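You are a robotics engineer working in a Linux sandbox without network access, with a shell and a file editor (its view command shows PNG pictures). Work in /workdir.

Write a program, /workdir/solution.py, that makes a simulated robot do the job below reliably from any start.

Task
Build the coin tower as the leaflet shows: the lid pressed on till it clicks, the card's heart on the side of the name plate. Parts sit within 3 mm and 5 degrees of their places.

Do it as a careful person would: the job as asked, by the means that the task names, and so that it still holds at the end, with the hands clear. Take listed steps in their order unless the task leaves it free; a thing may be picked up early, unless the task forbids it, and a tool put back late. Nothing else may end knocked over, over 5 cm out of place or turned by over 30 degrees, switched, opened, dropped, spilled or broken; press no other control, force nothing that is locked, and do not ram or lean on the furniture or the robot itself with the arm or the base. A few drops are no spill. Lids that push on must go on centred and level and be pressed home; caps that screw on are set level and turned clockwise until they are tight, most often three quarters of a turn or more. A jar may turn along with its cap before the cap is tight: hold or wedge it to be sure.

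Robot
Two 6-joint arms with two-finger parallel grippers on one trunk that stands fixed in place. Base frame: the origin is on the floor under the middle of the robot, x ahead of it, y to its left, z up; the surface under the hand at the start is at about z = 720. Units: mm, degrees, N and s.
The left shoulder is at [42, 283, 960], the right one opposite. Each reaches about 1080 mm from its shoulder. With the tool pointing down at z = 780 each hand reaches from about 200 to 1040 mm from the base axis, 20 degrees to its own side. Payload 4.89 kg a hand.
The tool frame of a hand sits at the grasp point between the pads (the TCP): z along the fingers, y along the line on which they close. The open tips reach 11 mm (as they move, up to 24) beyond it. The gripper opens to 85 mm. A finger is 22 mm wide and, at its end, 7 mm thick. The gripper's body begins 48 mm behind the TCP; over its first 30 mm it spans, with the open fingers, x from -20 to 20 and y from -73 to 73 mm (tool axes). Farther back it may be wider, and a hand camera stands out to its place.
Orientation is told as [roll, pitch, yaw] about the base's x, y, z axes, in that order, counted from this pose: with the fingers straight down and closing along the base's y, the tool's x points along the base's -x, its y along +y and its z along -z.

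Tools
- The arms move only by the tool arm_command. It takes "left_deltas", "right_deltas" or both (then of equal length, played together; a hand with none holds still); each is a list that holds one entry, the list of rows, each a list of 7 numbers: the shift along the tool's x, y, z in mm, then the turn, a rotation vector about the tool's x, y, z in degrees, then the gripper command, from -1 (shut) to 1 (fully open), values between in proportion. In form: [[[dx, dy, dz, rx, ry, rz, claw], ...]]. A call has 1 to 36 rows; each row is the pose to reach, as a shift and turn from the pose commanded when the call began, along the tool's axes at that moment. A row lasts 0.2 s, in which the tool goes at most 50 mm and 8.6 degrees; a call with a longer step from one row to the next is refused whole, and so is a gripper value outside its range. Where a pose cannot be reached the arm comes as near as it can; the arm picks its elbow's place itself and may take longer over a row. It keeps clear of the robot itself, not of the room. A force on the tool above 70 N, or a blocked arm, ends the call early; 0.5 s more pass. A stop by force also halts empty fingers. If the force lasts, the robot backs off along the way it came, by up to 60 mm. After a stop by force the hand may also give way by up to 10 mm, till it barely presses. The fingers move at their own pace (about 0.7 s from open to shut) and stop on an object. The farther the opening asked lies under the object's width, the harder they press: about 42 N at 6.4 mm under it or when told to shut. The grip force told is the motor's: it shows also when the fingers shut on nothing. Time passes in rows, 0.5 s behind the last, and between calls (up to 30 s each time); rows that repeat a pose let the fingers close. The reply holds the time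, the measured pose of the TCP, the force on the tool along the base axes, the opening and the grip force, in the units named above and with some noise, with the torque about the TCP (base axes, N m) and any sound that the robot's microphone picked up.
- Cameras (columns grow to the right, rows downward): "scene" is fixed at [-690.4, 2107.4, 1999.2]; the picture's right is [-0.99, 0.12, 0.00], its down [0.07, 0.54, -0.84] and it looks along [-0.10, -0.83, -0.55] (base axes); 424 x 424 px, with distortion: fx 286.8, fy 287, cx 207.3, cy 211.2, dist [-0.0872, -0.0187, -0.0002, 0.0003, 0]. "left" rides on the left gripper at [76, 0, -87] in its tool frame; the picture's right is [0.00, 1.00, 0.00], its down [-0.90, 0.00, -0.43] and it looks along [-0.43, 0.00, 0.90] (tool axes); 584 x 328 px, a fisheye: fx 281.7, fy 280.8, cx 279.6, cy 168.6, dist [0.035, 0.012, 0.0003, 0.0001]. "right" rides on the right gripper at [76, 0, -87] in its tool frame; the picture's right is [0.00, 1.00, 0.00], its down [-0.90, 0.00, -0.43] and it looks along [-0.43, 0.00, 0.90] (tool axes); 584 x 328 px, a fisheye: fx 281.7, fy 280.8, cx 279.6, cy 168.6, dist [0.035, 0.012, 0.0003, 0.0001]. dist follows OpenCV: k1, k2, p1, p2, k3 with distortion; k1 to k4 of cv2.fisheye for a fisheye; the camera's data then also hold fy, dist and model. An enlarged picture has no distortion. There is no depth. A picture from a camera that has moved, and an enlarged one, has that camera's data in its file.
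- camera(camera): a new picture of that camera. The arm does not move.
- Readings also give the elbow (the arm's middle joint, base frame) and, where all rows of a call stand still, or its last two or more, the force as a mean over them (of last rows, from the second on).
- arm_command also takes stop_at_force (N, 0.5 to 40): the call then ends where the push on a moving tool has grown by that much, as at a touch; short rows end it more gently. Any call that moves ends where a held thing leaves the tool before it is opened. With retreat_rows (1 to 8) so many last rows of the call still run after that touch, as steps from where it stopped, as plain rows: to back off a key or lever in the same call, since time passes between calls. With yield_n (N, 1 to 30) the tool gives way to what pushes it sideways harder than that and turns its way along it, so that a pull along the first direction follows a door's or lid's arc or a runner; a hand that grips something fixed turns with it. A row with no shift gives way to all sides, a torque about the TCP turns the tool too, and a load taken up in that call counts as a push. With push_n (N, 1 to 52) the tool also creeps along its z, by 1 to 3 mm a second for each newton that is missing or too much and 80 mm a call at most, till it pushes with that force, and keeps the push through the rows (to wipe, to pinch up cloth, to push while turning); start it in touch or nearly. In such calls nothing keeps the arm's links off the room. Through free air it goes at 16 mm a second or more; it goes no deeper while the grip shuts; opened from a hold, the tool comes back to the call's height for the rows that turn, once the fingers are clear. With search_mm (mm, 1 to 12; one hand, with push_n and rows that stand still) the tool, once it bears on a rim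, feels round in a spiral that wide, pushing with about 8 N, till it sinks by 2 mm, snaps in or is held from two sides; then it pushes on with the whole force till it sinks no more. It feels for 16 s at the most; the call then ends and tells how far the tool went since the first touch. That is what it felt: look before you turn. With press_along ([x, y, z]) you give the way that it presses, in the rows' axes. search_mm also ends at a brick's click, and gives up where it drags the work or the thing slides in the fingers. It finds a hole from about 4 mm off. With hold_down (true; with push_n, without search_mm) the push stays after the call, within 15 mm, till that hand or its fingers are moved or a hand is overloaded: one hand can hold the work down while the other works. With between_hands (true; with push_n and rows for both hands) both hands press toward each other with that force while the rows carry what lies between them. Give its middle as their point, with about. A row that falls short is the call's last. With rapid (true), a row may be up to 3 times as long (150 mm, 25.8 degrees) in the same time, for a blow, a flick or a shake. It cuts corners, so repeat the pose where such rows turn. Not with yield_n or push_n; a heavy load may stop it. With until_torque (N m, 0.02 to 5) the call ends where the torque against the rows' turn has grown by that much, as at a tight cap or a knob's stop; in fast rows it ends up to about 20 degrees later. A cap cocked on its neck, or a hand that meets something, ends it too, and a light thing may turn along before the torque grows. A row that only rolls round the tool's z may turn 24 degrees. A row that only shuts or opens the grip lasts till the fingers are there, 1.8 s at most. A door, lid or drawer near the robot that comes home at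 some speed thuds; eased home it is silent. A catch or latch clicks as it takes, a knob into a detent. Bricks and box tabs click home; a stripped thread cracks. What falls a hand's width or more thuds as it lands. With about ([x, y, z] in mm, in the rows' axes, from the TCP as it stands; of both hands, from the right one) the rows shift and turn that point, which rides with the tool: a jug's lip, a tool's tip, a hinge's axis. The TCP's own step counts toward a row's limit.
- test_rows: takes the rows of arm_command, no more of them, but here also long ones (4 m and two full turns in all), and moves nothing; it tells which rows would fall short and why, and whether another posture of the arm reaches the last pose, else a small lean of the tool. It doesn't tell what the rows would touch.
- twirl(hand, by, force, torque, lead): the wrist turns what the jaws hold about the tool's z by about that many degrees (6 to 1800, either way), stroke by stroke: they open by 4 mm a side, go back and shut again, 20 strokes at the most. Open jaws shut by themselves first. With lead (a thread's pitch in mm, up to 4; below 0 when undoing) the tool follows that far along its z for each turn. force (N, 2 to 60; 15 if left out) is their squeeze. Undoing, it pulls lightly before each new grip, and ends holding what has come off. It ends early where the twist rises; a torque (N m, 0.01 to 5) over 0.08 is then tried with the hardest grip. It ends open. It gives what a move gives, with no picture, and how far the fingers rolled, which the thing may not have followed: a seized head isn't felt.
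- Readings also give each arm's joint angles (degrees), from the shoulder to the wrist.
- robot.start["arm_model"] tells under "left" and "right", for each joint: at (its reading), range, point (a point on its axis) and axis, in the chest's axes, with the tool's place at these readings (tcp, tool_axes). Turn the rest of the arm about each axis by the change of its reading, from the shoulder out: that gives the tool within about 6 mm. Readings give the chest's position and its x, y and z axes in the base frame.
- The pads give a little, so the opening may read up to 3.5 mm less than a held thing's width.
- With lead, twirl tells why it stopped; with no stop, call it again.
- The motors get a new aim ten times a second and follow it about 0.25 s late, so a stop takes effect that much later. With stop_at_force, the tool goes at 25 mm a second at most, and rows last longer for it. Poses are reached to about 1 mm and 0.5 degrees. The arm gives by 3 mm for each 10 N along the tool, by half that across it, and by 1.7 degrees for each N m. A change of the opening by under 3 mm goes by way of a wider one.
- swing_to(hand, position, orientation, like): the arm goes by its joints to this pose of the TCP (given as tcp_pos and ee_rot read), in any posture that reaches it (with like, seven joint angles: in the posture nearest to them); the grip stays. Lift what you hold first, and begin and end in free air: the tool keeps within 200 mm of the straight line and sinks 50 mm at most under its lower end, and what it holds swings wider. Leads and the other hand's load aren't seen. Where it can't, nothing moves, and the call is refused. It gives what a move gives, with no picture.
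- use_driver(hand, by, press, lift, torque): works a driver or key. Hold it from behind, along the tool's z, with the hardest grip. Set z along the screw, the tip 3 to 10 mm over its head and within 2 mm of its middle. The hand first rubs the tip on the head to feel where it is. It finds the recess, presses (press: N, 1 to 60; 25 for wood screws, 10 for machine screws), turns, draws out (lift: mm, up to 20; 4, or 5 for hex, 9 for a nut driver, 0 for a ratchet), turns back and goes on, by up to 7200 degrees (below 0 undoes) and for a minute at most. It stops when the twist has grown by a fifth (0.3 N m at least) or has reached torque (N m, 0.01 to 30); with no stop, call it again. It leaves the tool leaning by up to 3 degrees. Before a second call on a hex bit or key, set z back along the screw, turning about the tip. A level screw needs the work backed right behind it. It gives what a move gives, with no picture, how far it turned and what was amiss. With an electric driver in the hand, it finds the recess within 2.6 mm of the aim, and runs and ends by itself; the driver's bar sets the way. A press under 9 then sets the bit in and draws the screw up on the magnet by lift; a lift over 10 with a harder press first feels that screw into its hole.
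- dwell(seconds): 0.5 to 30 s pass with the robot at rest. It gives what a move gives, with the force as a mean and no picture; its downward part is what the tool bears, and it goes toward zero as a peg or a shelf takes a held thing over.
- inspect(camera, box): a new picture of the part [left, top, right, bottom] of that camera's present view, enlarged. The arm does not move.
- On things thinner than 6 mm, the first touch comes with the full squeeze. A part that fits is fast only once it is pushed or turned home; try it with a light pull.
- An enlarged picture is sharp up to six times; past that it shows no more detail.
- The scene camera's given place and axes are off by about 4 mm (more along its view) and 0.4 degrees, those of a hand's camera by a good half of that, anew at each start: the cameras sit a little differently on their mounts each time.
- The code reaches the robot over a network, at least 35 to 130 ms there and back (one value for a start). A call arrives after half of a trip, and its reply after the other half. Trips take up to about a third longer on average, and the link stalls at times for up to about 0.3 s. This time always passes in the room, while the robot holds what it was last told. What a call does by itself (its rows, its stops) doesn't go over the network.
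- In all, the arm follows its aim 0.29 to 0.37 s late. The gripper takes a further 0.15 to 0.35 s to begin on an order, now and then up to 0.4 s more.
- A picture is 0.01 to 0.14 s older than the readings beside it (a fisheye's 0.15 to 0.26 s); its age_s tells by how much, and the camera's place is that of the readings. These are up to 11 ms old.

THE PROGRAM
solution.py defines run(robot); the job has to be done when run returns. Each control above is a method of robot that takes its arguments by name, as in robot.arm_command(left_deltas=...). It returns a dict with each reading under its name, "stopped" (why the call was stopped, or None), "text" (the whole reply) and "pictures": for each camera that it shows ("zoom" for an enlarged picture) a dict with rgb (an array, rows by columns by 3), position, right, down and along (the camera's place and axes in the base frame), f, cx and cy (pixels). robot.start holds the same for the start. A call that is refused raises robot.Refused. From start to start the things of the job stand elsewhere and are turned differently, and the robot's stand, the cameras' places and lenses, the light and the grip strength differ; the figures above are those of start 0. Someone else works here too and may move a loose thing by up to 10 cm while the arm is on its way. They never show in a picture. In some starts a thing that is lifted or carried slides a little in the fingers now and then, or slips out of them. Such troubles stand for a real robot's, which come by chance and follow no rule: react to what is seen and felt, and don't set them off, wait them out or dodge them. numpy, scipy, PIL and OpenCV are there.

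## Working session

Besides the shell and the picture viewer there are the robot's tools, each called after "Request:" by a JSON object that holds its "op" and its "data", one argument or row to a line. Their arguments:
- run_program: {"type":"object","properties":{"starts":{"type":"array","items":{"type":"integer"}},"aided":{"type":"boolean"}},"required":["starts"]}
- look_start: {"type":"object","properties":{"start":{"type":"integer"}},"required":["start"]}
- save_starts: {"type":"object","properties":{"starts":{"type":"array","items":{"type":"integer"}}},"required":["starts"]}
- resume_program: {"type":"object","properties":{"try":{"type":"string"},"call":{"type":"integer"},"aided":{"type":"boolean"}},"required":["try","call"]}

Start 0 reads:
t: 0.0
left_tcp_pos: [655.8, 206.7, 1050.0]
left_ee_rot: [0.0, 0.0, 0.0]
left_ft_force: [-0.3, 0.2, -0.4]
left_ft_torque: [-0.01, 0.01, 0.03]
left_gripper_width: 85.0
left_finger_force: 0.0
left_joint angles: [7.4, 18.2, 0.0, 82.3, 100.5, 90.0, 7.4]
left_elbow: [194.5, 394.2, 1364.1]
right_tcp_pos: [602.6, -251.8, 990.6]
right_ee_rot: [0.0, 0.0, -0.1]
right_ft_force: [0.2, 1.1, 0.1]
right_ft_torque: [0.03, -0.02, 0.01]
right_gripper_width: 85.4
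right_finger_force: 0.1
right_joint angles: [3.6, 11.9, 0.0, 99.6, 111.5, 90.0, 3.6]
right_elbow: [147.6, -406.1, 1375.1]
chest position: [0.1, 0.1, 959.8]
chest axes: [[1.0, -0.0004, 0.0], [0.0004, 1.0, 0.0], [0.0, 0.0, 1.0]]
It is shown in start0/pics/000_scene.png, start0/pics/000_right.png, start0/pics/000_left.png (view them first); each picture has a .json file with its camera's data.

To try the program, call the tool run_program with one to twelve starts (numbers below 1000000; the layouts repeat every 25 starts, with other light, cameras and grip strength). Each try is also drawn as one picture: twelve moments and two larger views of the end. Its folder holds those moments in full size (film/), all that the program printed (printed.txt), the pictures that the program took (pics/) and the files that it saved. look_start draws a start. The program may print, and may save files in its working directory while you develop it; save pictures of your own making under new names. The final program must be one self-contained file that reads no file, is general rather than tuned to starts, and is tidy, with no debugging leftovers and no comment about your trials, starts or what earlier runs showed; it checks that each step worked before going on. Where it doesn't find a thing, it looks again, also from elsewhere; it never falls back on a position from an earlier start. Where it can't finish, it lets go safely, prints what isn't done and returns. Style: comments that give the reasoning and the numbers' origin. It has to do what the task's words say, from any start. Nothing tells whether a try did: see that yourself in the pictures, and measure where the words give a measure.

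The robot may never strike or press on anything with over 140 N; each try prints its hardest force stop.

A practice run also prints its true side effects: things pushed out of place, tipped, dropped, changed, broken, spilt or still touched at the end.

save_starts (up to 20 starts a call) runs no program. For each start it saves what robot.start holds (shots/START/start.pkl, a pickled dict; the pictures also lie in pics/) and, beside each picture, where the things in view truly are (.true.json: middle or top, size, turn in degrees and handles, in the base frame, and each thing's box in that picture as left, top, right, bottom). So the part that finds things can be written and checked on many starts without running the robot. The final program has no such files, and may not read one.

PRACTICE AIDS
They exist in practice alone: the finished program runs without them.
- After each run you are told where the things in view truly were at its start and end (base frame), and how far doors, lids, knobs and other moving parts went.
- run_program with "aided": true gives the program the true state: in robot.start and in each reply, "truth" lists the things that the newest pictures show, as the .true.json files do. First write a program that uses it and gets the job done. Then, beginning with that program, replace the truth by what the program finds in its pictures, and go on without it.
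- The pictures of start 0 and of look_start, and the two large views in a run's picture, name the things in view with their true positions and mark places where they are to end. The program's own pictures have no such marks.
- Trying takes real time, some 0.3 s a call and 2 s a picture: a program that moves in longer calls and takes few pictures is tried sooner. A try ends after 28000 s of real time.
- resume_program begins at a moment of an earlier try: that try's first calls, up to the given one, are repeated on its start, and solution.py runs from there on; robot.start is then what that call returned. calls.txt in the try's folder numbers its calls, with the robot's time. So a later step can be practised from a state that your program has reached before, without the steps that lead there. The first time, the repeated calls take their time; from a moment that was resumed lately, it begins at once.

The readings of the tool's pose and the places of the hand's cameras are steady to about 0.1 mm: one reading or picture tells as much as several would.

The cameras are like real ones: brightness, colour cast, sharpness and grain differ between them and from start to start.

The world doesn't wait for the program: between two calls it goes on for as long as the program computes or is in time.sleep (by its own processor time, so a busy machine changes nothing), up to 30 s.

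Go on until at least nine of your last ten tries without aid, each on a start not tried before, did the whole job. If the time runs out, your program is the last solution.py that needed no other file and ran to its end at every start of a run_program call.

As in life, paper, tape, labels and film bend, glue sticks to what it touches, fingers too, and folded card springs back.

```bash
cd /workdir; ls -laR . | head -50; cat start0/pics/*.json; nproc; free -g
```

```text
.:
total 16
drwxr-xr-x  4 agent agent 4096 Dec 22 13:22 .
drwxr-xr-x 22 root  root  4096 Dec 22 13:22 ..
drwxr-xr-x  2 agent agent 4096 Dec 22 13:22 pics
drwxr-xr-x  3 agent agent 4096 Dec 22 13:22 start0

./pics:
total 8
drwxr-xr-x 2 agent agent 4096 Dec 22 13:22 .
drwxr-xr-x 4 agent agent 4096 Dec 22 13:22 ..

./start0:
total 12
drwxr-xr-x 3 agent agent 4096 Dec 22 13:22 .
drwxr-xr-x 4 agent agent 4096 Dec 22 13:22 ..
drwxr-xr-x 2 agent agent 4096 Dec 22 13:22 pics

./start0/pics:
total 748
drwxr-xr-x 2 agent agent   4096 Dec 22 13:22 .
drwxr-xr-x 3 agent agent   4096 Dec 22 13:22 ..
-rw-r--r-- 1 agent agent    266 Jan  1  1970 000_left.json
-rw-r--r-- 1 agent agent 240356 Jan  1  1970 000_left.png
-rw-r--r-- 1 agent agent    266 Jan  1  1970 000_right.json
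-rw-r--r-- 1 agent agent 247069 Jan  1  1970 000_right.png
-rw-r--r-- 1 agent agent    276 Jan  1  1970 000_scene.json
-rw-r--r-- 1 agent agent 252686 Jan  1  1970 000_scene.png
{"position": [580.6, 207.7, 1137.3], "right": [0.0012, 1.0, 0.0008], "down": [0.9027, -0.0015, 0.4302], "along": [0.4302, 0.0002, -0.9027], "f": 281.7, "cx": 279.6, "cy": 168.6, "fy": 280.8, "dist": [0.035, 0.012, 0.0003, 0.0001], "model": "fisheye", "age_s": 0.191}{"position": [527.8, -251.9, 1077.2], "right": [0.0011, 1.0, 0.0006], "down": [0.9028, -0.0012, 0.4302], "along": [0.4302, 0.0001, -0.9028], "f": 281.7, "cx": 279.6, "cy": 168.6, "fy": 280.8, "dist": [0.035, 0.012, 0.0003, 0.0001], "model": "fisheye", "age_s": 0.21}{"position": [-690.4, 2107.4, 1999.2], "right": [-0.9927, 0.1206, 0.0], "down": [0.066, 0.5433, -0.8369], "along": [-0.101, -0.8308, -0.5473], "f": 286.8, "cx": 207.3, "cy": 211.2, "fy": 287.0, "dist": [-0.0872, -0.0187, -0.0002, 0.0003, 0], "model": "radial", "age_s": 0.023}2
               total        used        free      shared  buff/cache   available
Mem:               3           0           3           0           0           3
Swap:              0           0           0
```

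View /workdir/start0/pics/000_scene.png

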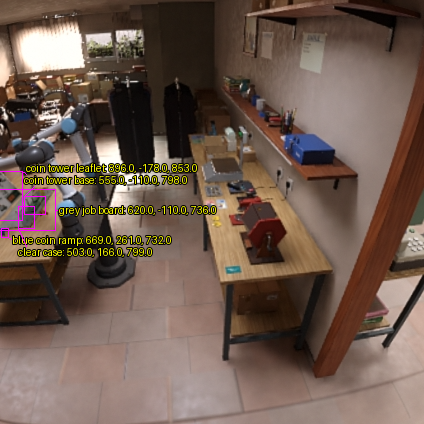

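View /workdir/start0/pics/000_right.png

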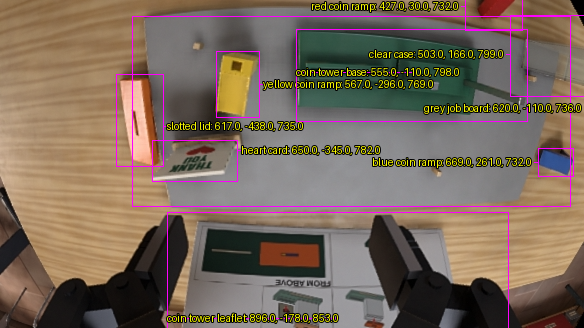

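View /workdir/start0/pics/000_left.png

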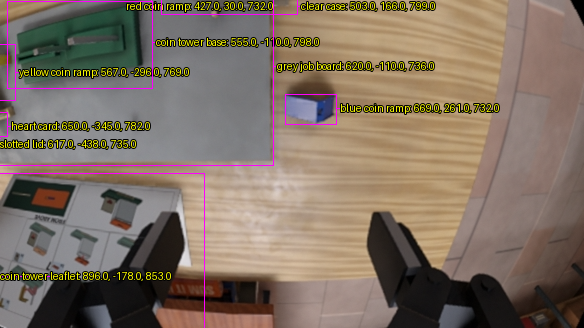

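Request:
{"op": "save_starts", "data": {
  "starts": [0,1,2,3,4,5,6,7,8,9,10,11]
}}

```text
shots/0: start.pkl, pics/000_scene.true.json, pics/000_right.true.json, pics/000_left.true.json
shots/1: start.pkl, pics/000_scene.true.json, pics/000_right.true.json, pics/000_left.true.json
shots/2: start.pkl, pics/000_scene.true.json, pics/000_right.true.json, pics/000_left.true.json
shots/3: start.pkl, pics/000_scene.true.json, pics/000_right.true.json, pics/000_left.true.json
shots/4: start.pkl, pics/000_scene.true.json, pics/000_right.true.json, pics/000_left.true.json
shots/5: start.pkl, pics/000_scene.true.json, pics/000_right.true.json, pics/000_left.true.json
shots/6: start.pkl, pics/000_scene.true.json, pics/000_right.true.json, pics/000_left.true.json
shots/7: start.pkl, pics/000_scene.true.json, pics/000_right.true.json, pics/000_left.true.json
shots/8: start.pkl, pics/000_scene.true.json, pics/000_right.true.json, pics/000_left.true.json
shots/9: start.pkl, pics/000_scene.true.json, pics/000_right.true.json, pics/000_left.true.json
shots/10: start.pkl, pics/000_scene.true.json, pics/000_right.true.json, pics/000_left.true.json
shots/11: start.pkl, pics/000_scene.true.json, pics/000_right.true.json, pics/000_left.true.json
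```

Request:
{"op": "look_start", "data": {
  "start": 1
}}

```text
t: 0.0
left_tcp_pos: [654.0, 198.6, 1073.8]
left_ee_rot: [0.0, 0.0, 0.0]
left_ft_force: [-0.7, 0.7, 0.9]
left_ft_torque: [-0.02, 0.02, 0.01]
left_gripper_width: 84.7
left_finger_force: 0.1
left_joint angles: [8.2, 17.9, 0.0, 79.3, 97.1, 90.0, 8.2]
left_elbow: [187.0, 395.6, 1365.1]
right_tcp_pos: [572.7, -315.4, 1087.8]
right_ee_rot: [0.0, 0.0, 0.0]
right_ft_force: [0.4, 0.3, 0.3]
right_ft_torque: [0.01, 0.0, 0.03]
right_gripper_width: 85.1
right_finger_force: 0.1
right_joint angles: [-3.3, 2.4, 0.0, 95.6, 98.1, 90.0, -3.3]
right_elbow: [76.7, -416.2, 1384.2]
chest position: [-0.1, 0.0, 959.9]
chest axes: [[1.0, -0.0004, 0.0], [0.0004, 1.0, 0.0], [0.0, 0.0, 1.0]]
pictures: runs/002_start1/pics/000_scene.png, runs/002_start1/pics/000_right.png, runs/002_start1/pics/000_left.png
```

```bash
cd /workdir; for f in shots/0/pics/*.true.json; do echo $f; cat $f; echo; done; python3 -c "
import pickle
d=pickle.load(open('shots/0/start.pkl','rb'))
for k,v in d.items():
    if k=='pictures':
        for c,p in v.items(): print(c,{a:(b if a!='rgb' else b.shape) for a,b in p.items()})
    else: print(k,repr(v))
"; python3 -c "import cv2,scipy,numpy,sys;print(cv2.__version__,scipy.__version__,numpy.__version__,sys.version)"; pip list 2>/dev/null
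```

```text
shots/0/pics/000_left.true.json
{"time_s": 0.0, "things": [{"name": "red coin ramp", "centre": [427.0, 30.0, 732.0], "size": [60.0, 30.0, 45.0], "yaw": -168.0, "tilt": 32, "foot_top_z": [697.0, 767.0], "box": [126, -75, 176, -20]}, {"name": "yellow coin ramp", "centre": [567.0, -296.0, 769.0], "size": [60.0, 30.0, 75.0], "yaw": -13.0, "tilt": 0, "foot_top_z": [732.0, 807.0], "box": [-37, 44, 15, 100]}, {"name": "blue coin ramp", "centre": [669.0, 261.0, 732.0], "size": [60.0, 30.0, 60.0], "yaw": 90.0, "tilt": 44, "foot_top_z": [690.0, 774.0], "box": [285, 94, 336, 124]}, {"name": "clear case", "centre": [503.0, 166.0, 799.0], "size": [114.0, 44.0, 135.0], "yaw": 88.0, "tilt": 0, "foot_top_z": [732.0, 867.0], "box": [161, -60, 297, 14]}, {"name": "heart card", "centre": [650.0, -345.0, 782.0], "size": [80.0, 4.0, 100.0], "yaw": -84.0, "tilt": 0, "foot_top_z": [732.0, 832.0], "box": [-48, 112, 7, 136]}, {"name": "slotted lid", "centre": [617.0, -438.0, 735.0], "size": [118.0, 48.0, 19.0], "yaw": 178.0, "tilt": 23, "foot_top_z": [717.0, 754.0], "box": [-45, 69, -9, 135]}, {"name": "coin tower base", "centre": [555.0, -110.0, 798.0], "size": [240.0, 90.0, 132.0], "yaw": -90.0, "tilt": 0, "foot_top_z": [732.0, 864.0], "box": [7, 1, 152, 88]}, {"name": "grey job board", "centre": [620.0, -110.0, 736.0], "size": [620.0, 280.0, 32.0], "yaw": -90.0, "tilt": 0, "foot_top_z": [720.0, 752.0], "box": [-49, -27, 273, 165]}, {"name": "coin tower leaflet", "centre": [896.0, -178.0, 853.0], "size": [420.0, 193.0, 265.0], "yaw": -94.0, "tilt": 0, "foot_top_z": [720.0, 985.0], "box": [-58, 173, 204, 381]}]}
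shots/0/pics/000_right.true.json
{"time_s": 0.0, "things": [{"name": "red coin ramp", "centre": [427.0, 30.0, 732.0], "size": [60.0, 30.0, 45.0], "yaw": -168.0, "tilt": 32, "foot_top_z": [697.0, 767.0], "box": [465, -37, 522, 30]}, {"name": "yellow coin ramp", "centre": [567.0, -296.0, 769.0], "size": [60.0, 30.0, 75.0], "yaw": -13.0, "tilt": 0, "foot_top_z": [732.0, 807.0], "box": [216, 51, 259, 117]}, {"name": "blue coin ramp", "centre": [669.0, 261.0, 732.0], "size": [60.0, 30.0, 60.0], "yaw": 90.0, "tilt": 44, "foot_top_z": [690.0, 774.0], "box": [538, 148, 573, 176]}, {"name": "clear case", "centre": [503.0, 166.0, 799.0], "size": [114.0, 44.0, 135.0], "yaw": 88.0, "tilt": 0, "foot_top_z": [732.0, 867.0], "box": [510, 15, 615, 96]}, {"name": "heart card", "centre": [650.0, -345.0, 782.0], "size": [80.0, 4.0, 100.0], "yaw": -84.0, "tilt": 0, "foot_top_z": [732.0, 832.0], "box": [152, 140, 237, 181]}, {"name": "slotted lid", "centre": [617.0, -438.0, 735.0], "size": [118.0, 48.0, 19.0], "yaw": 178.0, "tilt": 23, "foot_top_z": [717.0, 754.0], "box": [116, 74, 163, 166]}, {"name": "coin tower base", "centre": [555.0, -110.0, 798.0], "size": [240.0, 90.0, 132.0], "yaw": -90.0, "tilt": 0, "foot_top_z": [732.0, 864.0], "box": [296, 29, 527, 121]}, {"name": "grey job board", "centre": [620.0, -110.0, 736.0], "size": [620.0, 280.0, 32.0], "yaw": -90.0, "tilt": 0, "foot_top_z": [720.0, 752.0], "box": [132, 16, 570, 206]}, {"name": "coin tower leaflet", "centre": [896.0, -178.0, 853.0], "size": [420.0, 193.0, 265.0], "yaw": -94.0, "tilt": 0, "foot_top_z": [720.0, 985.0], "box": [167, 212, 508, 428]}]}
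shots/0/pics/000_scene.true.json
{"time_s": 0.0, "things": [{"name": "red coin ramp", "centre": [427.0, 30.0, 732.0], "size": [60.0, 30.0, 45.0], "yaw": -168.0, "tilt": 32, "foot_top_z": [697.0, 767.0]}, {"name": "yellow coin ramp", "centre": [567.0, -296.0, 769.0], "size": [60.0, 30.0, 75.0], "yaw": -13.0, "tilt": 0, "foot_top_z": [732.0, 807.0]}, {"name": "blue coin ramp", "centre": [669.0, 261.0, 732.0], "size": [60.0, 30.0, 60.0], "yaw": 90.0, "tilt": 44, "foot_top_z": [690.0, 774.0], "box": [1, 228, 8, 237]}, {"name": "clear case", "centre": [503.0, 166.0, 799.0], "size": [114.0, 44.0, 135.0], "yaw": 88.0, "tilt": 0, "foot_top_z": [732.0, 867.0], "box": [18, 206, 34, 228]}, {"name": "heart card", "centre": [650.0, -345.0, 782.0], "size": [80.0, 4.0, 100.0], "yaw": -84.0, "tilt": 0, "foot_top_z": [732.0, 832.0]}, {"name": "slotted lid", "centre": [617.0, -438.0, 735.0], "size": [118.0, 48.0, 19.0], "yaw": 178.0, "tilt": 23, "foot_top_z": [717.0, 754.0]}, {"name": "coin tower base", "centre": [555.0, -110.0, 798.0], "size": [240.0, 90.0, 132.0], "yaw": -90.0, "tilt": 0, "foot_top_z": [732.0, 864.0], "box": [24, 196, 45, 214]}, {"name": "grey job board", "centre": [620.0, -110.0, 736.0], "size": [620.0, 280.0, 32.0], "yaw": -90.0, "tilt": 0, "foot_top_z": [720.0, 752.0], "box": [-2, 189, 55, 230]}, {"name": "coin tower leaflet", "centre": [896.0, -178.0, 853.0], "size": [420.0, 193.0, 265.0], "yaw": -94.0, "tilt": 0, "foot_top_z": [720.0, 985.0], "box": [-27, 171, 22, 220]}]}
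stopped None
text 't: 0.0\nleft_tcp_pos: [655.8, 206.7, 1050.0]\nleft_ee_rot: [0.0, 0.0, 0.0]\nleft_ft_force: [-0.3, 0.2, -0.4]\nleft_ft_torque: [-0.01, 0.01, 0.03]\nleft_gripper_width: 85.0\nleft_finger_force: 0.0\nleft_joint angles: [7.4, 18.2, 0.0, 82.3, 100.5, 90.0, 7.4]\nleft_elbow: [194.5, 394.2, 1364.1]\nright_tcp_pos: [602.6, -251.8, 990.6]\nright_ee_rot: [0.0, 0.0, -0.1]\nright_ft_force: [0.2, 1.1, 0.1]\nright_ft_torque: [0.03, -0.02, 0.01]\nright_gripper_width: 85.4\nright_finger_force: 0.1\nright_joint angles: [3.6, 11.9, 0.0, 99.6, 111.5, 90.0, 3.6]\nright_elbow: [147.6, -406.1, 1375.1]\nchest position: [0.1, 0.1, 959.8]\nchest axes: [[1.0, -0.0004, 0.0], [0.0004, 1.0, 0.0], [0.0, 0.0, 1.0]]'
t 0.0
left_tcp_pos [655.8, 206.7, 1050.0]
left_ee_rot [0.0, 0.0, 0.0]
left_ft_force [-0.3, 0.2, -0.4]
left_ft_torque [-0.01, 0.01, 0.03]
left_gripper_width 85.0
left_finger_force 0.0
left_joint angles [7.4, 18.2, 0.0, 82.3, 100.5, 90.0, 7.4]
left_elbow [194.5, 394.2, 1364.1]
right_tcp_pos [602.6, -251.8, 990.6]
right_ee_rot [0.0, 0.0, -0.1]
right_ft_force [0.2, 1.1, 0.1]
right_ft_torque [0.03, -0.02, 0.01]
right_gripper_width 85.4
right_finger_force 0.1
right_joint angles [3.6, 11.9, 0.0, 99.6, 111.5, 90.0, 3.6]
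right_elbow [147.6, -406.1, 1375.1]
chest position [0.1, 0.1, 959.8]
chest axes [[1.0, -0.0004, 0.0], [0.0004, 1.0, 0.0], [0.0, 0.0, 1.0]]
scene {'position': array([-690.4, 2107.4, 1999.2]), 'right': array([-0.9927,  0.1206,  0.    ]), 'down': array([ 0.066 ,  0.5433, -0.8369]), 'along': array([-0.101 , -0.8308, -0.5473]), 'f': 286.8, 'cx': 207.3, 'cy': 211.2, 'fy': 287.0, 'dist': array([-0.0872, -0.0187, -0.0002,  0.0003,  0.    ]), 'model': 'radial', 'age_s': 0.023, 'rgb': (424, 424, 3)}
right {'position': array([ 527.8, -251.9, 1077.2]), 'right': array([1.1e-03, 1.0e+00, 6.0e-04]), 'down': array([ 0.9028, -0.0012,  0.4302]), 'along': array([ 4.302e-01,  1.000e-04, -9.028e-01]), 'f': 281.7, 'cx': 279.6, 'cy': 168.6, 'fy': 280.8, 'dist': array([0.035 , 0.012 , 0.0003, 0.0001]), 'model': 'fisheye', 'age_s': 0.21, 'rgb': (328, 584, 3)}
left {'position': array([ 580.6,  207.7, 1137.3]), 'right': array([1.2e-03, 1.0e+00, 8.0e-04]), 'down': array([ 0.9027, -0.0015,  0.4302]), 'along': array([ 4.302e-01,  2.000e-04, -9.027e-01]), 'f': 281.7, 'cx': 279.6, 'cy': 168.6, 'fy': 280.8, 'dist': array([0.035 , 0.012 , 0.0003, 0.0001]), 'model': 'fisheye', 'age_s': 0.191, 'rgb': (328, 584, 3)}
arm_model {'left': {'at': [7.43, 18.22, 0.0, 82.33, 100.55, 90.0, 7.41], 'range': [[-170.0, 170.0], [-95.0, 112.0], [0.0, 0.0], [2.0, 164.0], [-66.0, 273.0], [-170.0, 170.0], [-175.0, 175.0]], 'point': [[60.0, 420.0, 0.0], [42.2, 283.2, 0.0], [42.2, 283.2, 0.0], [190.8, 395.9, 403.7], [573.0, 346.0, 331.9], [556.6, 220.1, 331.9], [655.7, 207.2, 231.9]], 'axis': [[0.0, 0.0, -1.0], [0.1293, 0.9916, 0.0], [0.0, 0.0, 0.0], [0.1293, 0.9916, 0.0], [-0.1293, -0.9916, 0.0], [0.9916, -0.1293, 0.0], [0.0, 0.0, 1.0]], 'slides': [False, False, False, False, False, False, False], 'tcp': [655.7, 207.2, 89.9],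 'tool_axes': [[-1.0, 0.0004, 0.0], [0.0004, 1.0, 0.0], [0.0, 0.0, -1.0]]}, 'right': {'at': [3.6, 11.87, 0.0, 99.58, 111.45, 90.0, 3.63], 'range': [[-170.0, 170.0], [-95.0, 112.0], [0.0, 0.0], [2.0, 164.0], [-66.0, 273.0], [-170.0, 170.0], [-175.0, 175.0]], 'point': [[60.0, -420.0, 0.0], [51.3, -282.3, 0.0], [51.3, -282.3, 0.0], [146.8, -407.5, 415.9], [510.9, -384.6, 272.5], [503.0, -257.8, 272.5], [602.8, -251.6, 172.5]], 'axis': [[0.0, 0.0, 1.0], [-0.0629, 0.998, 0.0], [0.0, 0.0, 0.0], [-0.0629, 0.998, 0.0], [0.0629, -0.998, 0.0], [-0.998, -0.0629, 0.0], [0.0, 0.0, -1.0]], 'slides': [False, False, False, False, False, False, False], 'tcp': [602.8, -251.6, 30.5], 'tool_axes': [[-1.0, 0.0005, 0.0], [0.0005, 1.0, 0.0], [0.0, 0.0, -1.0]]}}
4.12.0 1.16.1 2.3.5 3.13.15 (main, Aug  5 2026, 12:25:43) [GCC 15.3.0]
```

View /workdir/runs/002_start1/pics/000_scene.png

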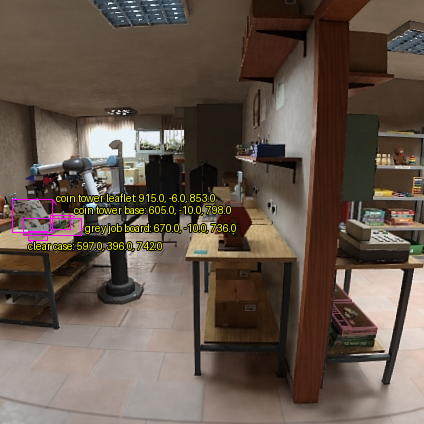

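View /workdir/runs/002_start1/pics/000_right.png

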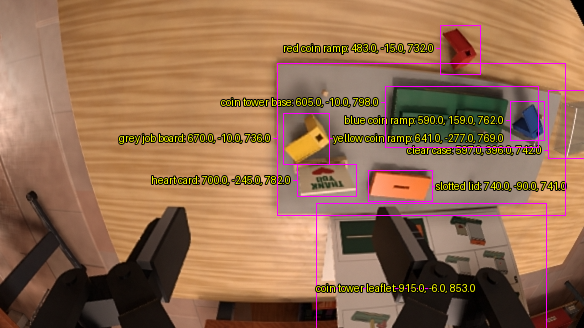

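View /workdir/runs/002_start1/pics/000_left.png

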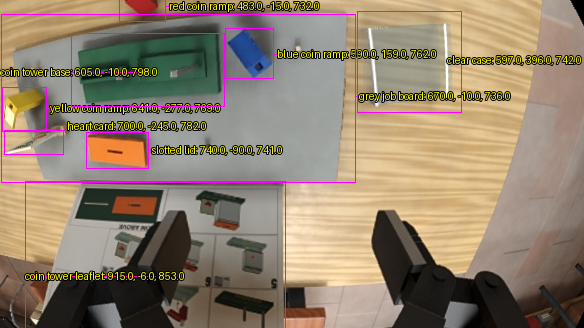

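Request:
{"op": "save_starts", "data": {
  "starts": [12,13,14,15,16,17,18,19,20,21,22,23,24]
}}

```text
shots/12: start.pkl, pics/000_scene.true.json, pics/000_right.true.json, pics/000_left.true.json
shots/13: start.pkl, pics/000_scene.true.json, pics/000_right.true.json, pics/000_left.true.json
shots/14: start.pkl, pics/000_scene.true.json, pics/000_right.true.json, pics/000_left.true.json
shots/15: start.pkl, pics/000_scene.true.json, pics/000_right.true.json, pics/000_left.true.json
shots/16: start.pkl, pics/000_scene.true.json, pics/000_right.true.json, pics/000_left.true.json
shots/17: start.pkl, pics/000_scene.true.json, pics/000_right.true.json, pics/000_left.true.json
shots/18: start.pkl, pics/000_scene.true.json, pics/000_right.true.json, pics/000_left.true.json
shots/19: start.pkl, pics/000_scene.true.json, pics/000_right.true.json, pics/000_left.true.json
shots/20: start.pkl, pics/000_scene.true.json, pics/000_right.true.json, pics/000_left.true.json
shots/21: start.pkl, pics/000_scene.true.json, pics/000_right.true.json, pics/000_left.true.json
shots/22: start.pkl, pics/000_scene.true.json, pics/000_right.true.json, pics/000_left.true.json
shots/23: start.pkl, pics/000_scene.true.json, pics/000_right.true.json, pics/000_left.true.json
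shots/24: start.pkl, pics/000_scene.true.json, pics/000_right.true.json, pics/000_left.true.json
```

```bash
cd /workdir; cat > lt.py <<'E'
import json,glob,pickle,sys
rows={}
for s in range(25):
    T={}
    for f in glob.glob(f'shots/{s}/pics/*.true.json'):
        for t in json.load(open(f))['things']: T[t['name']]=t
    for n,t in T.items():
        rows.setdefault(n,[]).append((s,{k:v for k,v in t.items() if k not in('box','name')}))
for n in rows:
    print(n)
    for s,t in rows[n]: print('  ',s,*[f'{v}' for k,v in t.items()])
E
python3 lt.py
```

```text
red coin ramp
   0 [427.0, 30.0, 732.0] [60.0, 30.0, 45.0] -168.0 32 [697.0, 767.0]
   1 [483.0, -15.0, 732.0] [60.0, 30.0, 45.0] -156.0 32 [697.0, 767.0]
   2 [626.0, 164.0, 754.0] [60.0, 30.0, 45.0] 173.0 0 [732.0, 777.0]
   3 [679.0, 254.0, 754.0] [60.0, 30.0, 45.0] 81.0 0 [732.0, 777.0]
   4 [808.0, 98.0, 754.0] [60.0, 30.0, 45.0] -27.0 0 [732.0, 777.0]
   5 [878.0, 269.0, 754.0] [60.0, 30.0, 45.0] 98.0 0 [732.0, 777.0]
   6 [495.0, 256.0, 735.0] [60.0, 30.0, 45.0] 115.0 90 [720.0, 750.0]
   7 [630.0, 352.0, 732.0] [60.0, 30.0, 45.0] 99.0 32 [697.0, 767.0]
   8 [586.0, 235.0, 737.0] [60.0, 30.0, 45.0] -95.0 18 [706.0, 768.0]
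   9 [501.0, 17.0, 742.0] [60.0, 30.0, 45.0] -65.0 0 [720.0, 765.0]
   10 [737.0, -28.0, 754.0] [60.0, 30.0, 45.0] -84.0 0 [732.0, 777.0]
   11 [485.0, 251.0, 754.0] [60.0, 30.0, 45.0] 78.0 0 [732.0, 777.0]
   12 [558.0, 245.0, 754.0] [60.0, 30.0, 45.0] 169.0 0 [732.0, 777.0]
   13 [681.0, 211.0, 754.0] [60.0, 30.0, 45.0] 77.0 0 [732.0, 777.0]
   14 [659.0, 152.0, 754.0] [60.0, 30.0, 45.0] -146.0 0 [732.0, 777.0]
   15 [527.0, 117.0, 754.0] [60.0, 30.0, 45.0] -162.0 0 [732.0, 777.0]
   16 [537.0, 33.0, 735.0] [60.0, 30.0, 45.0] 78.0 90 [720.0, 750.0]
   17 [801.0, 257.0, 754.0] [60.0, 30.0, 45.0] 58.0 0 [732.0, 777.0]
   18 [486.0, 364.0, 735.0] [60.0, 30.0, 45.0] 93.0 90 [720.0, 750.0]
   19 [473.0, 264.0, 754.0] [60.0, 30.0, 45.0] -78.0 0 [732.0, 777.0]
   20 [536.0, 351.0, 754.0] [60.0, 30.0, 45.0] -99.0 0 [732.0, 777.0]
   21 [675.0, 245.0, 754.0] [60.0, 30.0, 45.0] 29.0 0 [732.0, 777.0]
   22 [565.0, 245.0, 742.0] [60.0, 30.0, 45.0] 171.0 0 [720.0, 765.0]
   23 [877.0, 241.0, 754.0] [60.0, 30.0, 45.0] 95.0 0 [732.0, 777.0]
   24 [557.0, 6.0, 742.0] [60.0, 30.0, 45.0] 31.0 0 [720.0, 765.0]
yellow coin ramp
   0 [567.0, -296.0, 769.0] [60.0, 30.0, 75.0] -13.0 0 [732.0, 807.0]
   1 [641.0, -277.0, 769.0] [60.0, 30.0, 75.0] -50.0 0 [732.0, 807.0]
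   2 [811.0, -224.0, 769.0] [60.0, 30.0, 75.0] -17.0 0 [732.0, 807.0]
   3 [597.0, -197.0, 769.0] [60.0, 30.0, 75.0] 94.0 0 [732.0, 807.0]
   4 [684.0, -260.0, 769.0] [60.0, 30.0, 75.0] 124.0 0 [732.0, 807.0]
   5 [665.0, -164.0, 769.0] [60.0, 30.0, 75.0] -108.0 0 [732.0, 807.0]
   6 [556.0, -285.0, 769.0] [60.0, 30.0, 75.0] -61.0 0 [732.0, 807.0]
   7 [644.0, -295.0, 769.0] [60.0, 30.0, 75.0] -58.0 0 [732.0, 807.0]
   8 [657.0, -422.0, 735.0] [60.0, 30.0, 75.0] -3.0 90 [720.0, 750.0]
   9 [497.0, -329.0, 735.0] [60.0, 30.0, 75.0] -62.0 90 [720.0, 750.0]
   10 [470.0, -295.0, 757.0] [60.0, 30.0, 75.0] -68.0 0 [720.0, 795.0]
   11 [567.0, -320.0, 757.0] [60.0, 30.0, 75.0] 114.0 0 [720.0, 795.0]
   12 [506.0, -168.0, 757.0] [60.0, 30.0, 75.0] -76.0 0 [720.0, 795.0]
   13 [649.0, -338.0, 769.0] [60.0, 30.0, 75.0] 69.0 0 [732.0, 807.0]
   14 [836.0, -334.0, 769.0] [60.0, 30.0, 75.0] -88.0 0 [732.0, 807.0]
   15 [427.0, -243.0, 750.0] [60.0, 30.0, 75.0] 115.0 90 [720.0, 780.0]
   16 [701.0, -295.0, 769.0] [60.0, 30.0, 75.0] -107.0 0 [732.0, 807.0]
   17 [701.0, -254.0, 769.0] [60.0, 30.0, 75.0] 26.0 0 [732.0, 807.0]
   18 [600.0, -114.0, 769.0] [60.0, 30.0, 75.0] -68.0 0 [732.0, 807.0]
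   19 [617.0, 105.0, 769.0] [60.0, 30.0, 75.0] -55.0 0 [732.0, 807.0]
   20 [528.0, -81.0, 769.0] [60.0, 30.0, 75.0] -85.0 0 [732.0, 807.0]
   21 [511.0, -97.0, 757.0] [60.0, 30.0, 75.0] 149.0 0 [720.0, 795.0]
   22 [677.0, -219.0, 769.0] [60.0, 30.0, 75.0] -174.0 0 [732.0, 807.0]
   23 [564.0, -162.0, 757.0] [60.0, 30.0, 75.0] 161.0 0 [720.0, 795.0]
   24 [738.0, -404.0, 757.0] [60.0, 30.0, 75.0] -146.0 0 [720.0, 795.0]
blue coin ramp
   0 [669.0, 261.0, 732.0] [60.0, 30.0, 60.0] 90.0 44 [690.0, 774.0]
   1 [590.0, 159.0, 762.0] [60.0, 30.0, 60.0] -144.0 0 [732.0, 792.0]
   2 [868.0, 246.0, 762.0] [60.0, 30.0, 60.0] -17.0 0 [732.0, 792.0]
   3 [721.0, -110.0, 762.0] [60.0, 30.0, 60.0] 39.0 0 [732.0, 792.0]
   4 [532.0, 200.0, 735.0] [60.0, 30.0, 60.0] 87.0 90 [720.0, 750.0]
   5 [650.0, 355.0, 762.0] [60.0, 30.0, 60.0] 65.0 0 [732.0, 792.0]
   6 [512.0, -24.0, 750.0] [60.0, 30.0, 60.0] 22.0 0 [720.0, 780.0]
   7 [696.0, 356.0, 732.0] [60.0, 30.0, 60.0] 118.0 44 [690.0, 774.0]
   8 [458.0, 43.0, 750.0] [60.0, 30.0, 60.0] 9.0 0 [720.0, 780.0]
   9 [722.0, 130.0, 762.0] [60.0, 30.0, 60.0] -55.0 0 [732.0, 792.0]
   10 [417.0, 121.0, 735.0] [60.0, 30.0, 60.0] 115.0 90 [720.0, 750.0]
   11 [703.0, 25.0, 762.0] [60.0, 30.0, 60.0] 4.0 0 [732.0, 792.0]
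   12 [763.0, 112.0, 762.0] [60.0, 30.0, 60.0] -173.0 0 [732.0, 792.0]
   13 [479.0, 226.0, 762.0] [60.0, 30.0, 60.0] -18.0 0 [732.0, 792.0]
   14 [812.0, -2.0, 762.0] [60.0, 30.0, 60.0] 10.0 0 [732.0, 792.0]
   15 [687.0, 100.0, 762.0] [60.0, 30.0, 60.0] -19.0 0 [732.0, 792.0]
   16 [572.0, 294.0, 762.0] [60.0, 30.0, 60.0] 144.0 0 [732.0, 792.0]
   17 [790.0, 106.0, 762.0] [60.0, 30.0, 60.0] -86.0 0 [732.0, 792.0]
   18 [716.0, 289.0, 762.0] [60.0, 30.0, 60.0] 122.0 0 [732.0, 792.0]
   19 [515.0, 382.0, 762.0] [60.0, 30.0, 60.0] -74.0 0 [732.0, 792.0]
   20 [422.0, 40.0, 750.0] [60.0, 30.0, 60.0] -170.0 0 [720.0, 780.0]
   21 [701.0, 167.0, 762.0] [60.0, 30.0, 60.0] -85.0 0 [732.0, 792.0]
   22 [563.0, 31.0, 750.0] [60.0, 30.0, 60.0] -153.0 0 [720.0, 780.0]
   23 [589.0, 23.0, 750.0] [60.0, 30.0, 60.0] -95.0 0 [720.0, 780.0]
   24 [796.0, 107.0, 762.0] [60.0, 30.0, 60.0] 123.0 0 [732.0, 792.0]
clear case
   0 [503.0, 166.0, 799.0] [114.0, 44.0, 135.0] 88.0 0 [732.0, 867.0]
   1 [597.0, 396.0, 742.0] [114.0, 44.0, 135.0] -170.0 90 [720.0, 764.0]
   2 [790.0, -104.0, 799.0] [114.0, 44.0, 135.0] 72.0 0 [732.0, 867.0]
   3 [728.0, 382.0, 799.0] [114.0, 44.0, 135.0] -53.0 0 [732.0, 867.0]
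   4 [635.0, 380.0, 742.0] [114.0, 44.0, 135.0] -179.0 90 [720.0, 764.0]
   5 [772.0, 246.0, 799.0] [114.0, 44.0, 135.0] -5.0 0 [732.0, 867.0]
   6 [753.0, 184.0, 799.0] [114.0, 44.0, 135.0] -131.0 0 [732.0, 867.0]
   7 [783.0, 77.0, 799.0] [114.0, 44.0, 135.0] -37.0 0 [732.0, 867.0]
   8 [715.0, 133.0, 799.0] [114.0, 44.0, 135.0] -112.0 0 [732.0, 867.0]
   9 [535.0, 337.0, 742.0] [114.0, 44.0, 135.0] -169.0 90 [720.0, 764.0]
   10 [636.0, 240.0, 799.0] [114.0, 44.0, 135.0] -131.0 0 [732.0, 867.0]
   11 [639.0, 194.0, 799.0] [114.0, 44.0, 135.0] 147.0 0 [732.0, 867.0]
   12 [734.0, 353.0, 799.0] [114.0, 44.0, 135.0] -147.0 0 [732.0, 867.0]
   13 [379.0, -26.0, 787.0] [114.0, 44.0, 135.0] 111.0 0 [720.0, 855.0]
   14 [469.0, 14.0, 742.0] [114.0, 44.0, 135.0] -121.0 90 [720.0, 764.0]
   15 [399.0, 213.0, 742.0] [114.0, 44.0, 135.0] -89.0 90 [720.0, 764.0]
   16 [676.0, 270.0, 799.0] [114.0, 44.0, 135.0] -56.0 0 [732.0, 867.0]
   17 [527.0, 260.0, 742.0] [114.0, 44.0, 135.0] -78.0 90 [720.0, 764.0]
   18 [414.0, 125.0, 742.0] [114.0, 44.0, 135.0] -113.0 90 [720.0, 764.0]
   19 [660.0, 306.0, 799.0] [114.0, 44.0, 135.0] 70.0 0 [732.0, 867.0]
   20 [443.0, 262.0, 787.0] [114.0, 44.0, 135.0] 82.0 0 [720.0, 855.0]
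   21 [792.0, 238.0, 799.0] [114.0, 44.0, 135.0] 66.0 0 [732.0, 867.0]
   22 [843.0, 185.0, 799.0] [114.0, 44.0, 135.0] 130.0 0 [732.0, 867.0]
   23 [820.0, 111.0, 799.0] [114.0, 44.0, 135.0] -170.0 0 [732.0, 867.0]
   24 [622.0, 180.0, 799.0] [114.0, 44.0, 135.0] 44.0 0 [732.0, 867.0]
heart card
   0 [650.0, -345.0, 782.0] [80.0, 4.0, 100.0] -84.0 0 [732.0, 832.0]
   1 [700.0, -245.0, 782.0] [80.0, 4.0, 100.0] -84.0 0 [732.0, 832.0]
   2 [750.0, -245.0, 782.0] [80.0, 4.0, 100.0] -84.0 0 [732.0, 832.0]
   3 [650.0, -145.0, 782.0] [80.0, 4.0, 100.0] -84.0 0 [732.0, 832.0]
   4 [750.0, -245.0, 782.0] [80.0, 4.0, 100.0] -84.0 0 [732.0, 832.0]
   5 [800.0, -195.0, 782.0] [80.0, 4.0, 100.0] -84.0 0 [732.0, 832.0]
   6 [700.0, -245.0, 782.0] [80.0, 4.0, 100.0] -84.0 0 [732.0, 832.0]
   7 [750.0, -245.0, 782.0] [80.0, 4.0, 100.0] -84.0 0 [732.0, 832.0]
   8 [650.0, -295.0, 782.0] [80.0, 4.0, 100.0] -84.0 0 [732.0, 832.0]
   9 [700.0, -295.0, 782.0] [80.0, 4.0, 100.0] -84.0 0 [732.0, 832.0]
   10 [650.0, -295.0, 782.0] [80.0, 4.0, 100.0] -84.0 0 [732.0, 832.0]
   11 [650.0, -245.0, 782.0] [80.0, 4.0, 100.0] -84.0 0 [732.0, 832.0]
   12 [700.0, -145.0, 782.0] [80.0, 4.0, 100.0] -84.0 0 [732.0, 832.0]
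   13 [600.0, -295.0, 782.0] [80.0, 4.0, 100.0] -84.0 0 [732.0, 832.0]
   14 [750.0, -295.0, 782.0] [80.0, 4.0, 100.0] -84.0 0 [732.0, 832.0]
   15 [650.0, -295.0, 782.0] [80.0, 4.0, 100.0] -84.0 0 [732.0, 832.0]
   16 [750.0, -245.0, 782.0] [80.0, 4.0, 100.0] -84.0 0 [732.0, 832.0]
   17 [800.0, -195.0, 782.0] [80.0, 4.0, 100.0] -84.0 0 [732.0, 832.0]
   18 [700.0, -145.0, 782.0] [80.0, 4.0, 100.0] -84.0 0 [732.0, 832.0]
   19 [600.0, -145.0, 782.0] [80.0, 4.0, 100.0] -84.0 0 [732.0, 832.0]
   20 [650.0, -145.0, 782.0] [80.0, 4.0, 100.0] -84.0 0 [732.0, 832.0]
   21 [750.0, -295.0, 782.0] [80.0, 4.0, 100.0] -84.0 0 [732.0, 832.0]
   22 [800.0, -145.0, 782.0] [80.0, 4.0, 100.0] -84.0 0 [732.0, 832.0]
   23 [800.0, -295.0, 782.0] [80.0, 4.0, 100.0] -84.0 0 [732.0, 832.0]
   24 [750.0, -295.0, 782.0] [80.0, 4.0, 100.0] -84.0 0 [732.0, 832.0]
slotted lid
   0 [617.0, -438.0, 735.0] [118.0, 48.0, 19.0] 178.0 23 [717.0, 754.0]
   1 [740.0, -90.0, 741.0] [118.0, 48.0, 19.0] -97.0 0 [732.0, 751.0]
   2 [526.0, -148.0, 729.0] [118.0, 48.0, 19.0] 105.0 0 [720.0, 739.0]
   3 [433.0, -140.0, 736.0] [118.0, 48.0, 19.0] -26.0 7 [719.0, 753.0]
   4 [761.0, -85.0, 741.0] [118.0, 48.0, 19.0] -114.0 0 [732.0, 751.0]
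   5 [840.0, -40.0, 741.0] [118.0, 48.0, 19.0] -97.0 0 [732.0, 751.0]
   6 [769.0, -308.0, 741.0] [118.0, 48.0, 19.0] 119.0 0 [732.0, 751.0]
   7 [776.0, -17.0, 741.0] [118.0, 48.0, 19.0] -5.0 0 [732.0, 751.0]
   8 [676.0, -113.0, 741.0] [118.0, 48.0, 19.0] -52.0 0 [732.0, 751.0]
   9 [732.0, -54.0, 741.0] [118.0, 48.0, 19.0] 143.0 0 [732.0, 751.0]
   10 [457.0, -68.0, 732.0] [118.0, 48.0, 19.0] 92.0 8 [719.0, 744.0]
   11 [425.0, -59.0, 732.0] [118.0, 48.0, 19.0] 50.0 8 [719.0, 744.0]
   12 [755.0, -1.0, 741.0] [118.0, 48.0, 19.0] -111.0 0 [732.0, 751.0]
   13 [626.0, -101.0, 741.0] [118.0, 48.0, 19.0] -84.0 0 [732.0, 751.0]
   14 [774.0, -173.0, 741.0] [118.0, 48.0, 19.0] -124.0 0 [732.0, 751.0]
   15 [672.0, -169.0, 741.0] [118.0, 48.0, 19.0] 96.0 0 [732.0, 751.0]
   16 [535.0, -170.0, 732.0] [118.0, 48.0, 19.0] 63.0 8 [719.0, 744.0]
   17 [822.0, -58.0, 741.0] [118.0, 48.0, 19.0] -138.0 0 [732.0, 751.0]
   18 [738.0, 99.0, 741.0] [118.0, 48.0, 19.0] 103.0 0 [732.0, 751.0]
   19 [444.0, -229.0, 739.0] [118.0, 48.0, 19.0] 20.0 17 [717.0, 761.0]
   20 [682.0, -29.0, 741.0] [118.0, 48.0, 19.0] -108.0 0 [732.0, 751.0]
   21 [793.0, -120.0, 741.0] [118.0, 48.0, 19.0] -112.0 0 [732.0, 751.0]
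   22 [826.0, -30.0, 741.0] [118.0, 48.0, 19.0] 52.0 0 [732.0, 751.0]
   23 [841.0, -126.0, 741.0] [118.0, 48.0, 19.0] 39.0 0 [732.0, 751.0]
   24 [810.0, -300.0, 741.0] [118.0, 48.0, 19.0] 96.0 0 [732.0, 751.0]
coin tower base
   0 [555.0, -110.0, 798.0] [240.0, 90.0, 132.0] -90.0 0 [732.0, 864.0]
   1 [605.0, -10.0, 798.0] [240.0, 90.0, 132.0] -90.0 0 [732.0, 864.0]
   2 [655.0, -10.0, 798.0] [240.0, 90.0, 132.0] -90.0 0 [732.0, 864.0]
   3 [555.0, 90.0, 798.0] [240.0, 90.0, 132.0] -90.0 0 [732.0, 864.0]
   4 [655.0, -10.0, 798.0] [240.0, 90.0, 132.0] -90.0 0 [732.0, 864.0]
   5 [705.0, 40.0, 798.0] [240.0, 90.0, 132.0] -90.0 0 [732.0, 864.0]
   6 [605.0, -10.0, 798.0] [240.0, 90.0, 132.0] -90.0 0 [732.0, 864.0]
   7 [655.0, -10.0, 798.0] [240.0, 90.0, 132.0] -90.0 0 [732.0, 864.0]
   8 [555.0, -60.0, 798.0] [240.0, 90.0, 132.0] -90.0 0 [732.0, 864.0]
   9 [605.0, -60.0, 798.0] [240.0, 90.0, 132.0] -90.0 0 [732.0, 864.0]
   10 [555.0, -60.0, 798.0] [240.0, 90.0, 132.0] -90.0 0 [732.0, 864.0]
   11 [555.0, -10.0, 798.0] [240.0, 90.0, 132.0] -90.0 0 [732.0, 864.0]
   12 [605.0, 90.0, 798.0] [240.0, 90.0, 132.0] -90.0 0 [732.0, 864.0]
   13 [505.0, -60.0, 798.0] [240.0, 90.0, 132.0] -90.0 0 [732.0, 864.0]
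   14 [655.0, -60.0, 798.0] [240.0, 90.0, 132.0] -90.0 0 [732.0, 864.0]
   15 [555.0, -60.0, 798.0] [240.0, 90.0, 132.0] -90.0 0 [732.0, 864.0]
   16 [655.0, -10.0, 798.0] [240.0, 90.0, 132.0] -90.0 0 [732.0, 864.0]
   17 [705.0, 40.0, 798.0] [240.0, 90.0, 132.0] -90.0 0 [732.0, 864.0]
   18 [605.0, 90.0, 798.0] [240.0, 90.0, 132.0] -90.0 0 [732.0, 864.0]
   19 [505.0, 90.0, 798.0] [240.0, 90.0, 132.0] -90.0 0 [732.0, 864.0]
   20 [555.0, 90.0, 798.0] [240.0, 90.0, 132.0] -90.0 0 [732.0, 864.0]
   21 [655.0, -60.0, 798.0] [240.0, 90.0, 132.0] -90.0 0 [732.0, 864.0]
   22 [705.0, 90.0, 798.0] [240.0, 90.0, 132.0] -90.0 0 [732.0, 864.0]
   23 [705.0, -60.0, 798.0] [240.0, 90.0, 132.0] -90.0 0 [732.0, 864.0]
   24 [655.0, -60.0, 798.0] [240.0, 90.0, 132.0] -90.0 0 [732.0, 864.0]
grey job board
   0 [620.0, -110.0, 736.0] [620.0, 280.0, 32.0] -90.0 0 [720.0, 752.0]
   1 [670.0, -10.0, 736.0] [620.0, 280.0, 32.0] -90.0 0 [720.0, 752.0]
   2 [720.0, -10.0, 736.0] [620.0, 280.0, 32.0] -90.0 0 [720.0, 752.0]
   3 [620.0, 90.0, 736.0] [620.0, 280.0, 32.0] -90.0 0 [720.0, 752.0]
   4 [720.0, -10.0, 736.0] [620.0, 280.0, 32.0] -90.0 0 [720.0, 752.0]
   5 [770.0, 40.0, 736.0] [620.0, 280.0, 32.0] -90.0 0 [720.0, 752.0]
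   6 [670.0, -10.0, 736.0] [620.0, 280.0, 32.0] -90.0 0 [720.0, 752.0]
   7 [720.0, -10.0, 736.0] [620.0, 280.0, 32.0] -90.0 0 [720.0, 752.0]
   8 [620.0, -60.0, 736.0] [620.0, 280.0, 32.0] -90.0 0 [720.0, 752.0]
   9 [670.0, -60.0, 736.0] [620.0, 280.0, 32.0] -90.0 0 [720.0, 752.0]
   10 [620.0, -60.0, 736.0] [620.0, 280.0, 32.0] -90.0 0 [720.0, 752.0]
   11 [620.0, -10.0, 736.0] [620.0, 280.0, 32.0] -90.0 0 [720.0, 752.0]
   12 [670.0, 90.0, 736.0] [620.0, 280.0, 32.0] -90.0 0 [720.0, 752.0]
   13 [570.0, -60.0, 736.0] [620.0, 280.0, 32.0] -90.0 0 [720.0, 752.0]
   14 [720.0, -60.0, 736.0] [620.0, 280.0, 32.0] -90.0 0 [720.0, 752.0]
   15 [620.0, -60.0, 736.0] [620.0, 280.0, 32.0] -90.0 0 [720.0, 752.0]
   18 [670.0, 90.0, 736.0] [620.0, 280.0, 32.0] -90.0 0 [720.0, 752.0]
   19 [570.0, 90.0, 736.0] [620.0, 280.0, 32.0] -90.0 0 [720.0, 752.0]
   20 [620.0, 90.0, 736.0] [620.0, 280.0, 32.0] -90.0 0 [720.0, 752.0]
   21 [720.0, -60.0, 736.0] [620.0, 280.0, 32.0] -90.0 0 [720.0, 752.0]
   22 [770.0, 90.0, 736.0] [620.0, 280.0, 32.0] -90.0 0 [720.0, 752.0]
   24 [720.0, -60.0, 736.0] [620.0, 280.0, 32.0] -90.0 0 [720.0, 752.0]
coin tower leaflet
   0 [896.0, -178.0, 853.0] [420.0, 193.0, 265.0] -94.0 0 [720.0, 985.0]
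   1 [915.0, -6.0, 853.0] [420.0, 193.0, 265.0] -90.0 0 [720.0, 985.0]
   3 [879.0, 79.0, 853.0] [420.0, 193.0, 265.0] -94.0 0 [720.0, 985.0]
   6 [941.0, 36.0, 853.0] [420.0, 193.0, 265.0] -89.0 0 [720.0, 985.0]
   8 [893.0, -63.0, 853.0] [420.0, 193.0, 265.0] -97.0 0 [720.0, 985.0]
   10 [890.0, -9.0, 853.0] [420.0, 193.0, 265.0] -95.0 0 [720.0, 985.0]
   12 [930.0, 181.0, 853.0] [420.0, 193.0, 265.0] -86.0 0 [720.0, 985.0]
   13 [831.0, -64.0, 853.0] [420.0, 193.0, 265.0] -92.0 0 [720.0, 985.0]
   15 [888.0, 44.0, 853.0] [420.0, 193.0, 265.0] -92.0 0 [720.0, 985.0]
   19 [844.0, 16.0, 853.0] [420.0, 193.0, 265.0] -94.0 0 [720.0, 985.0]
```

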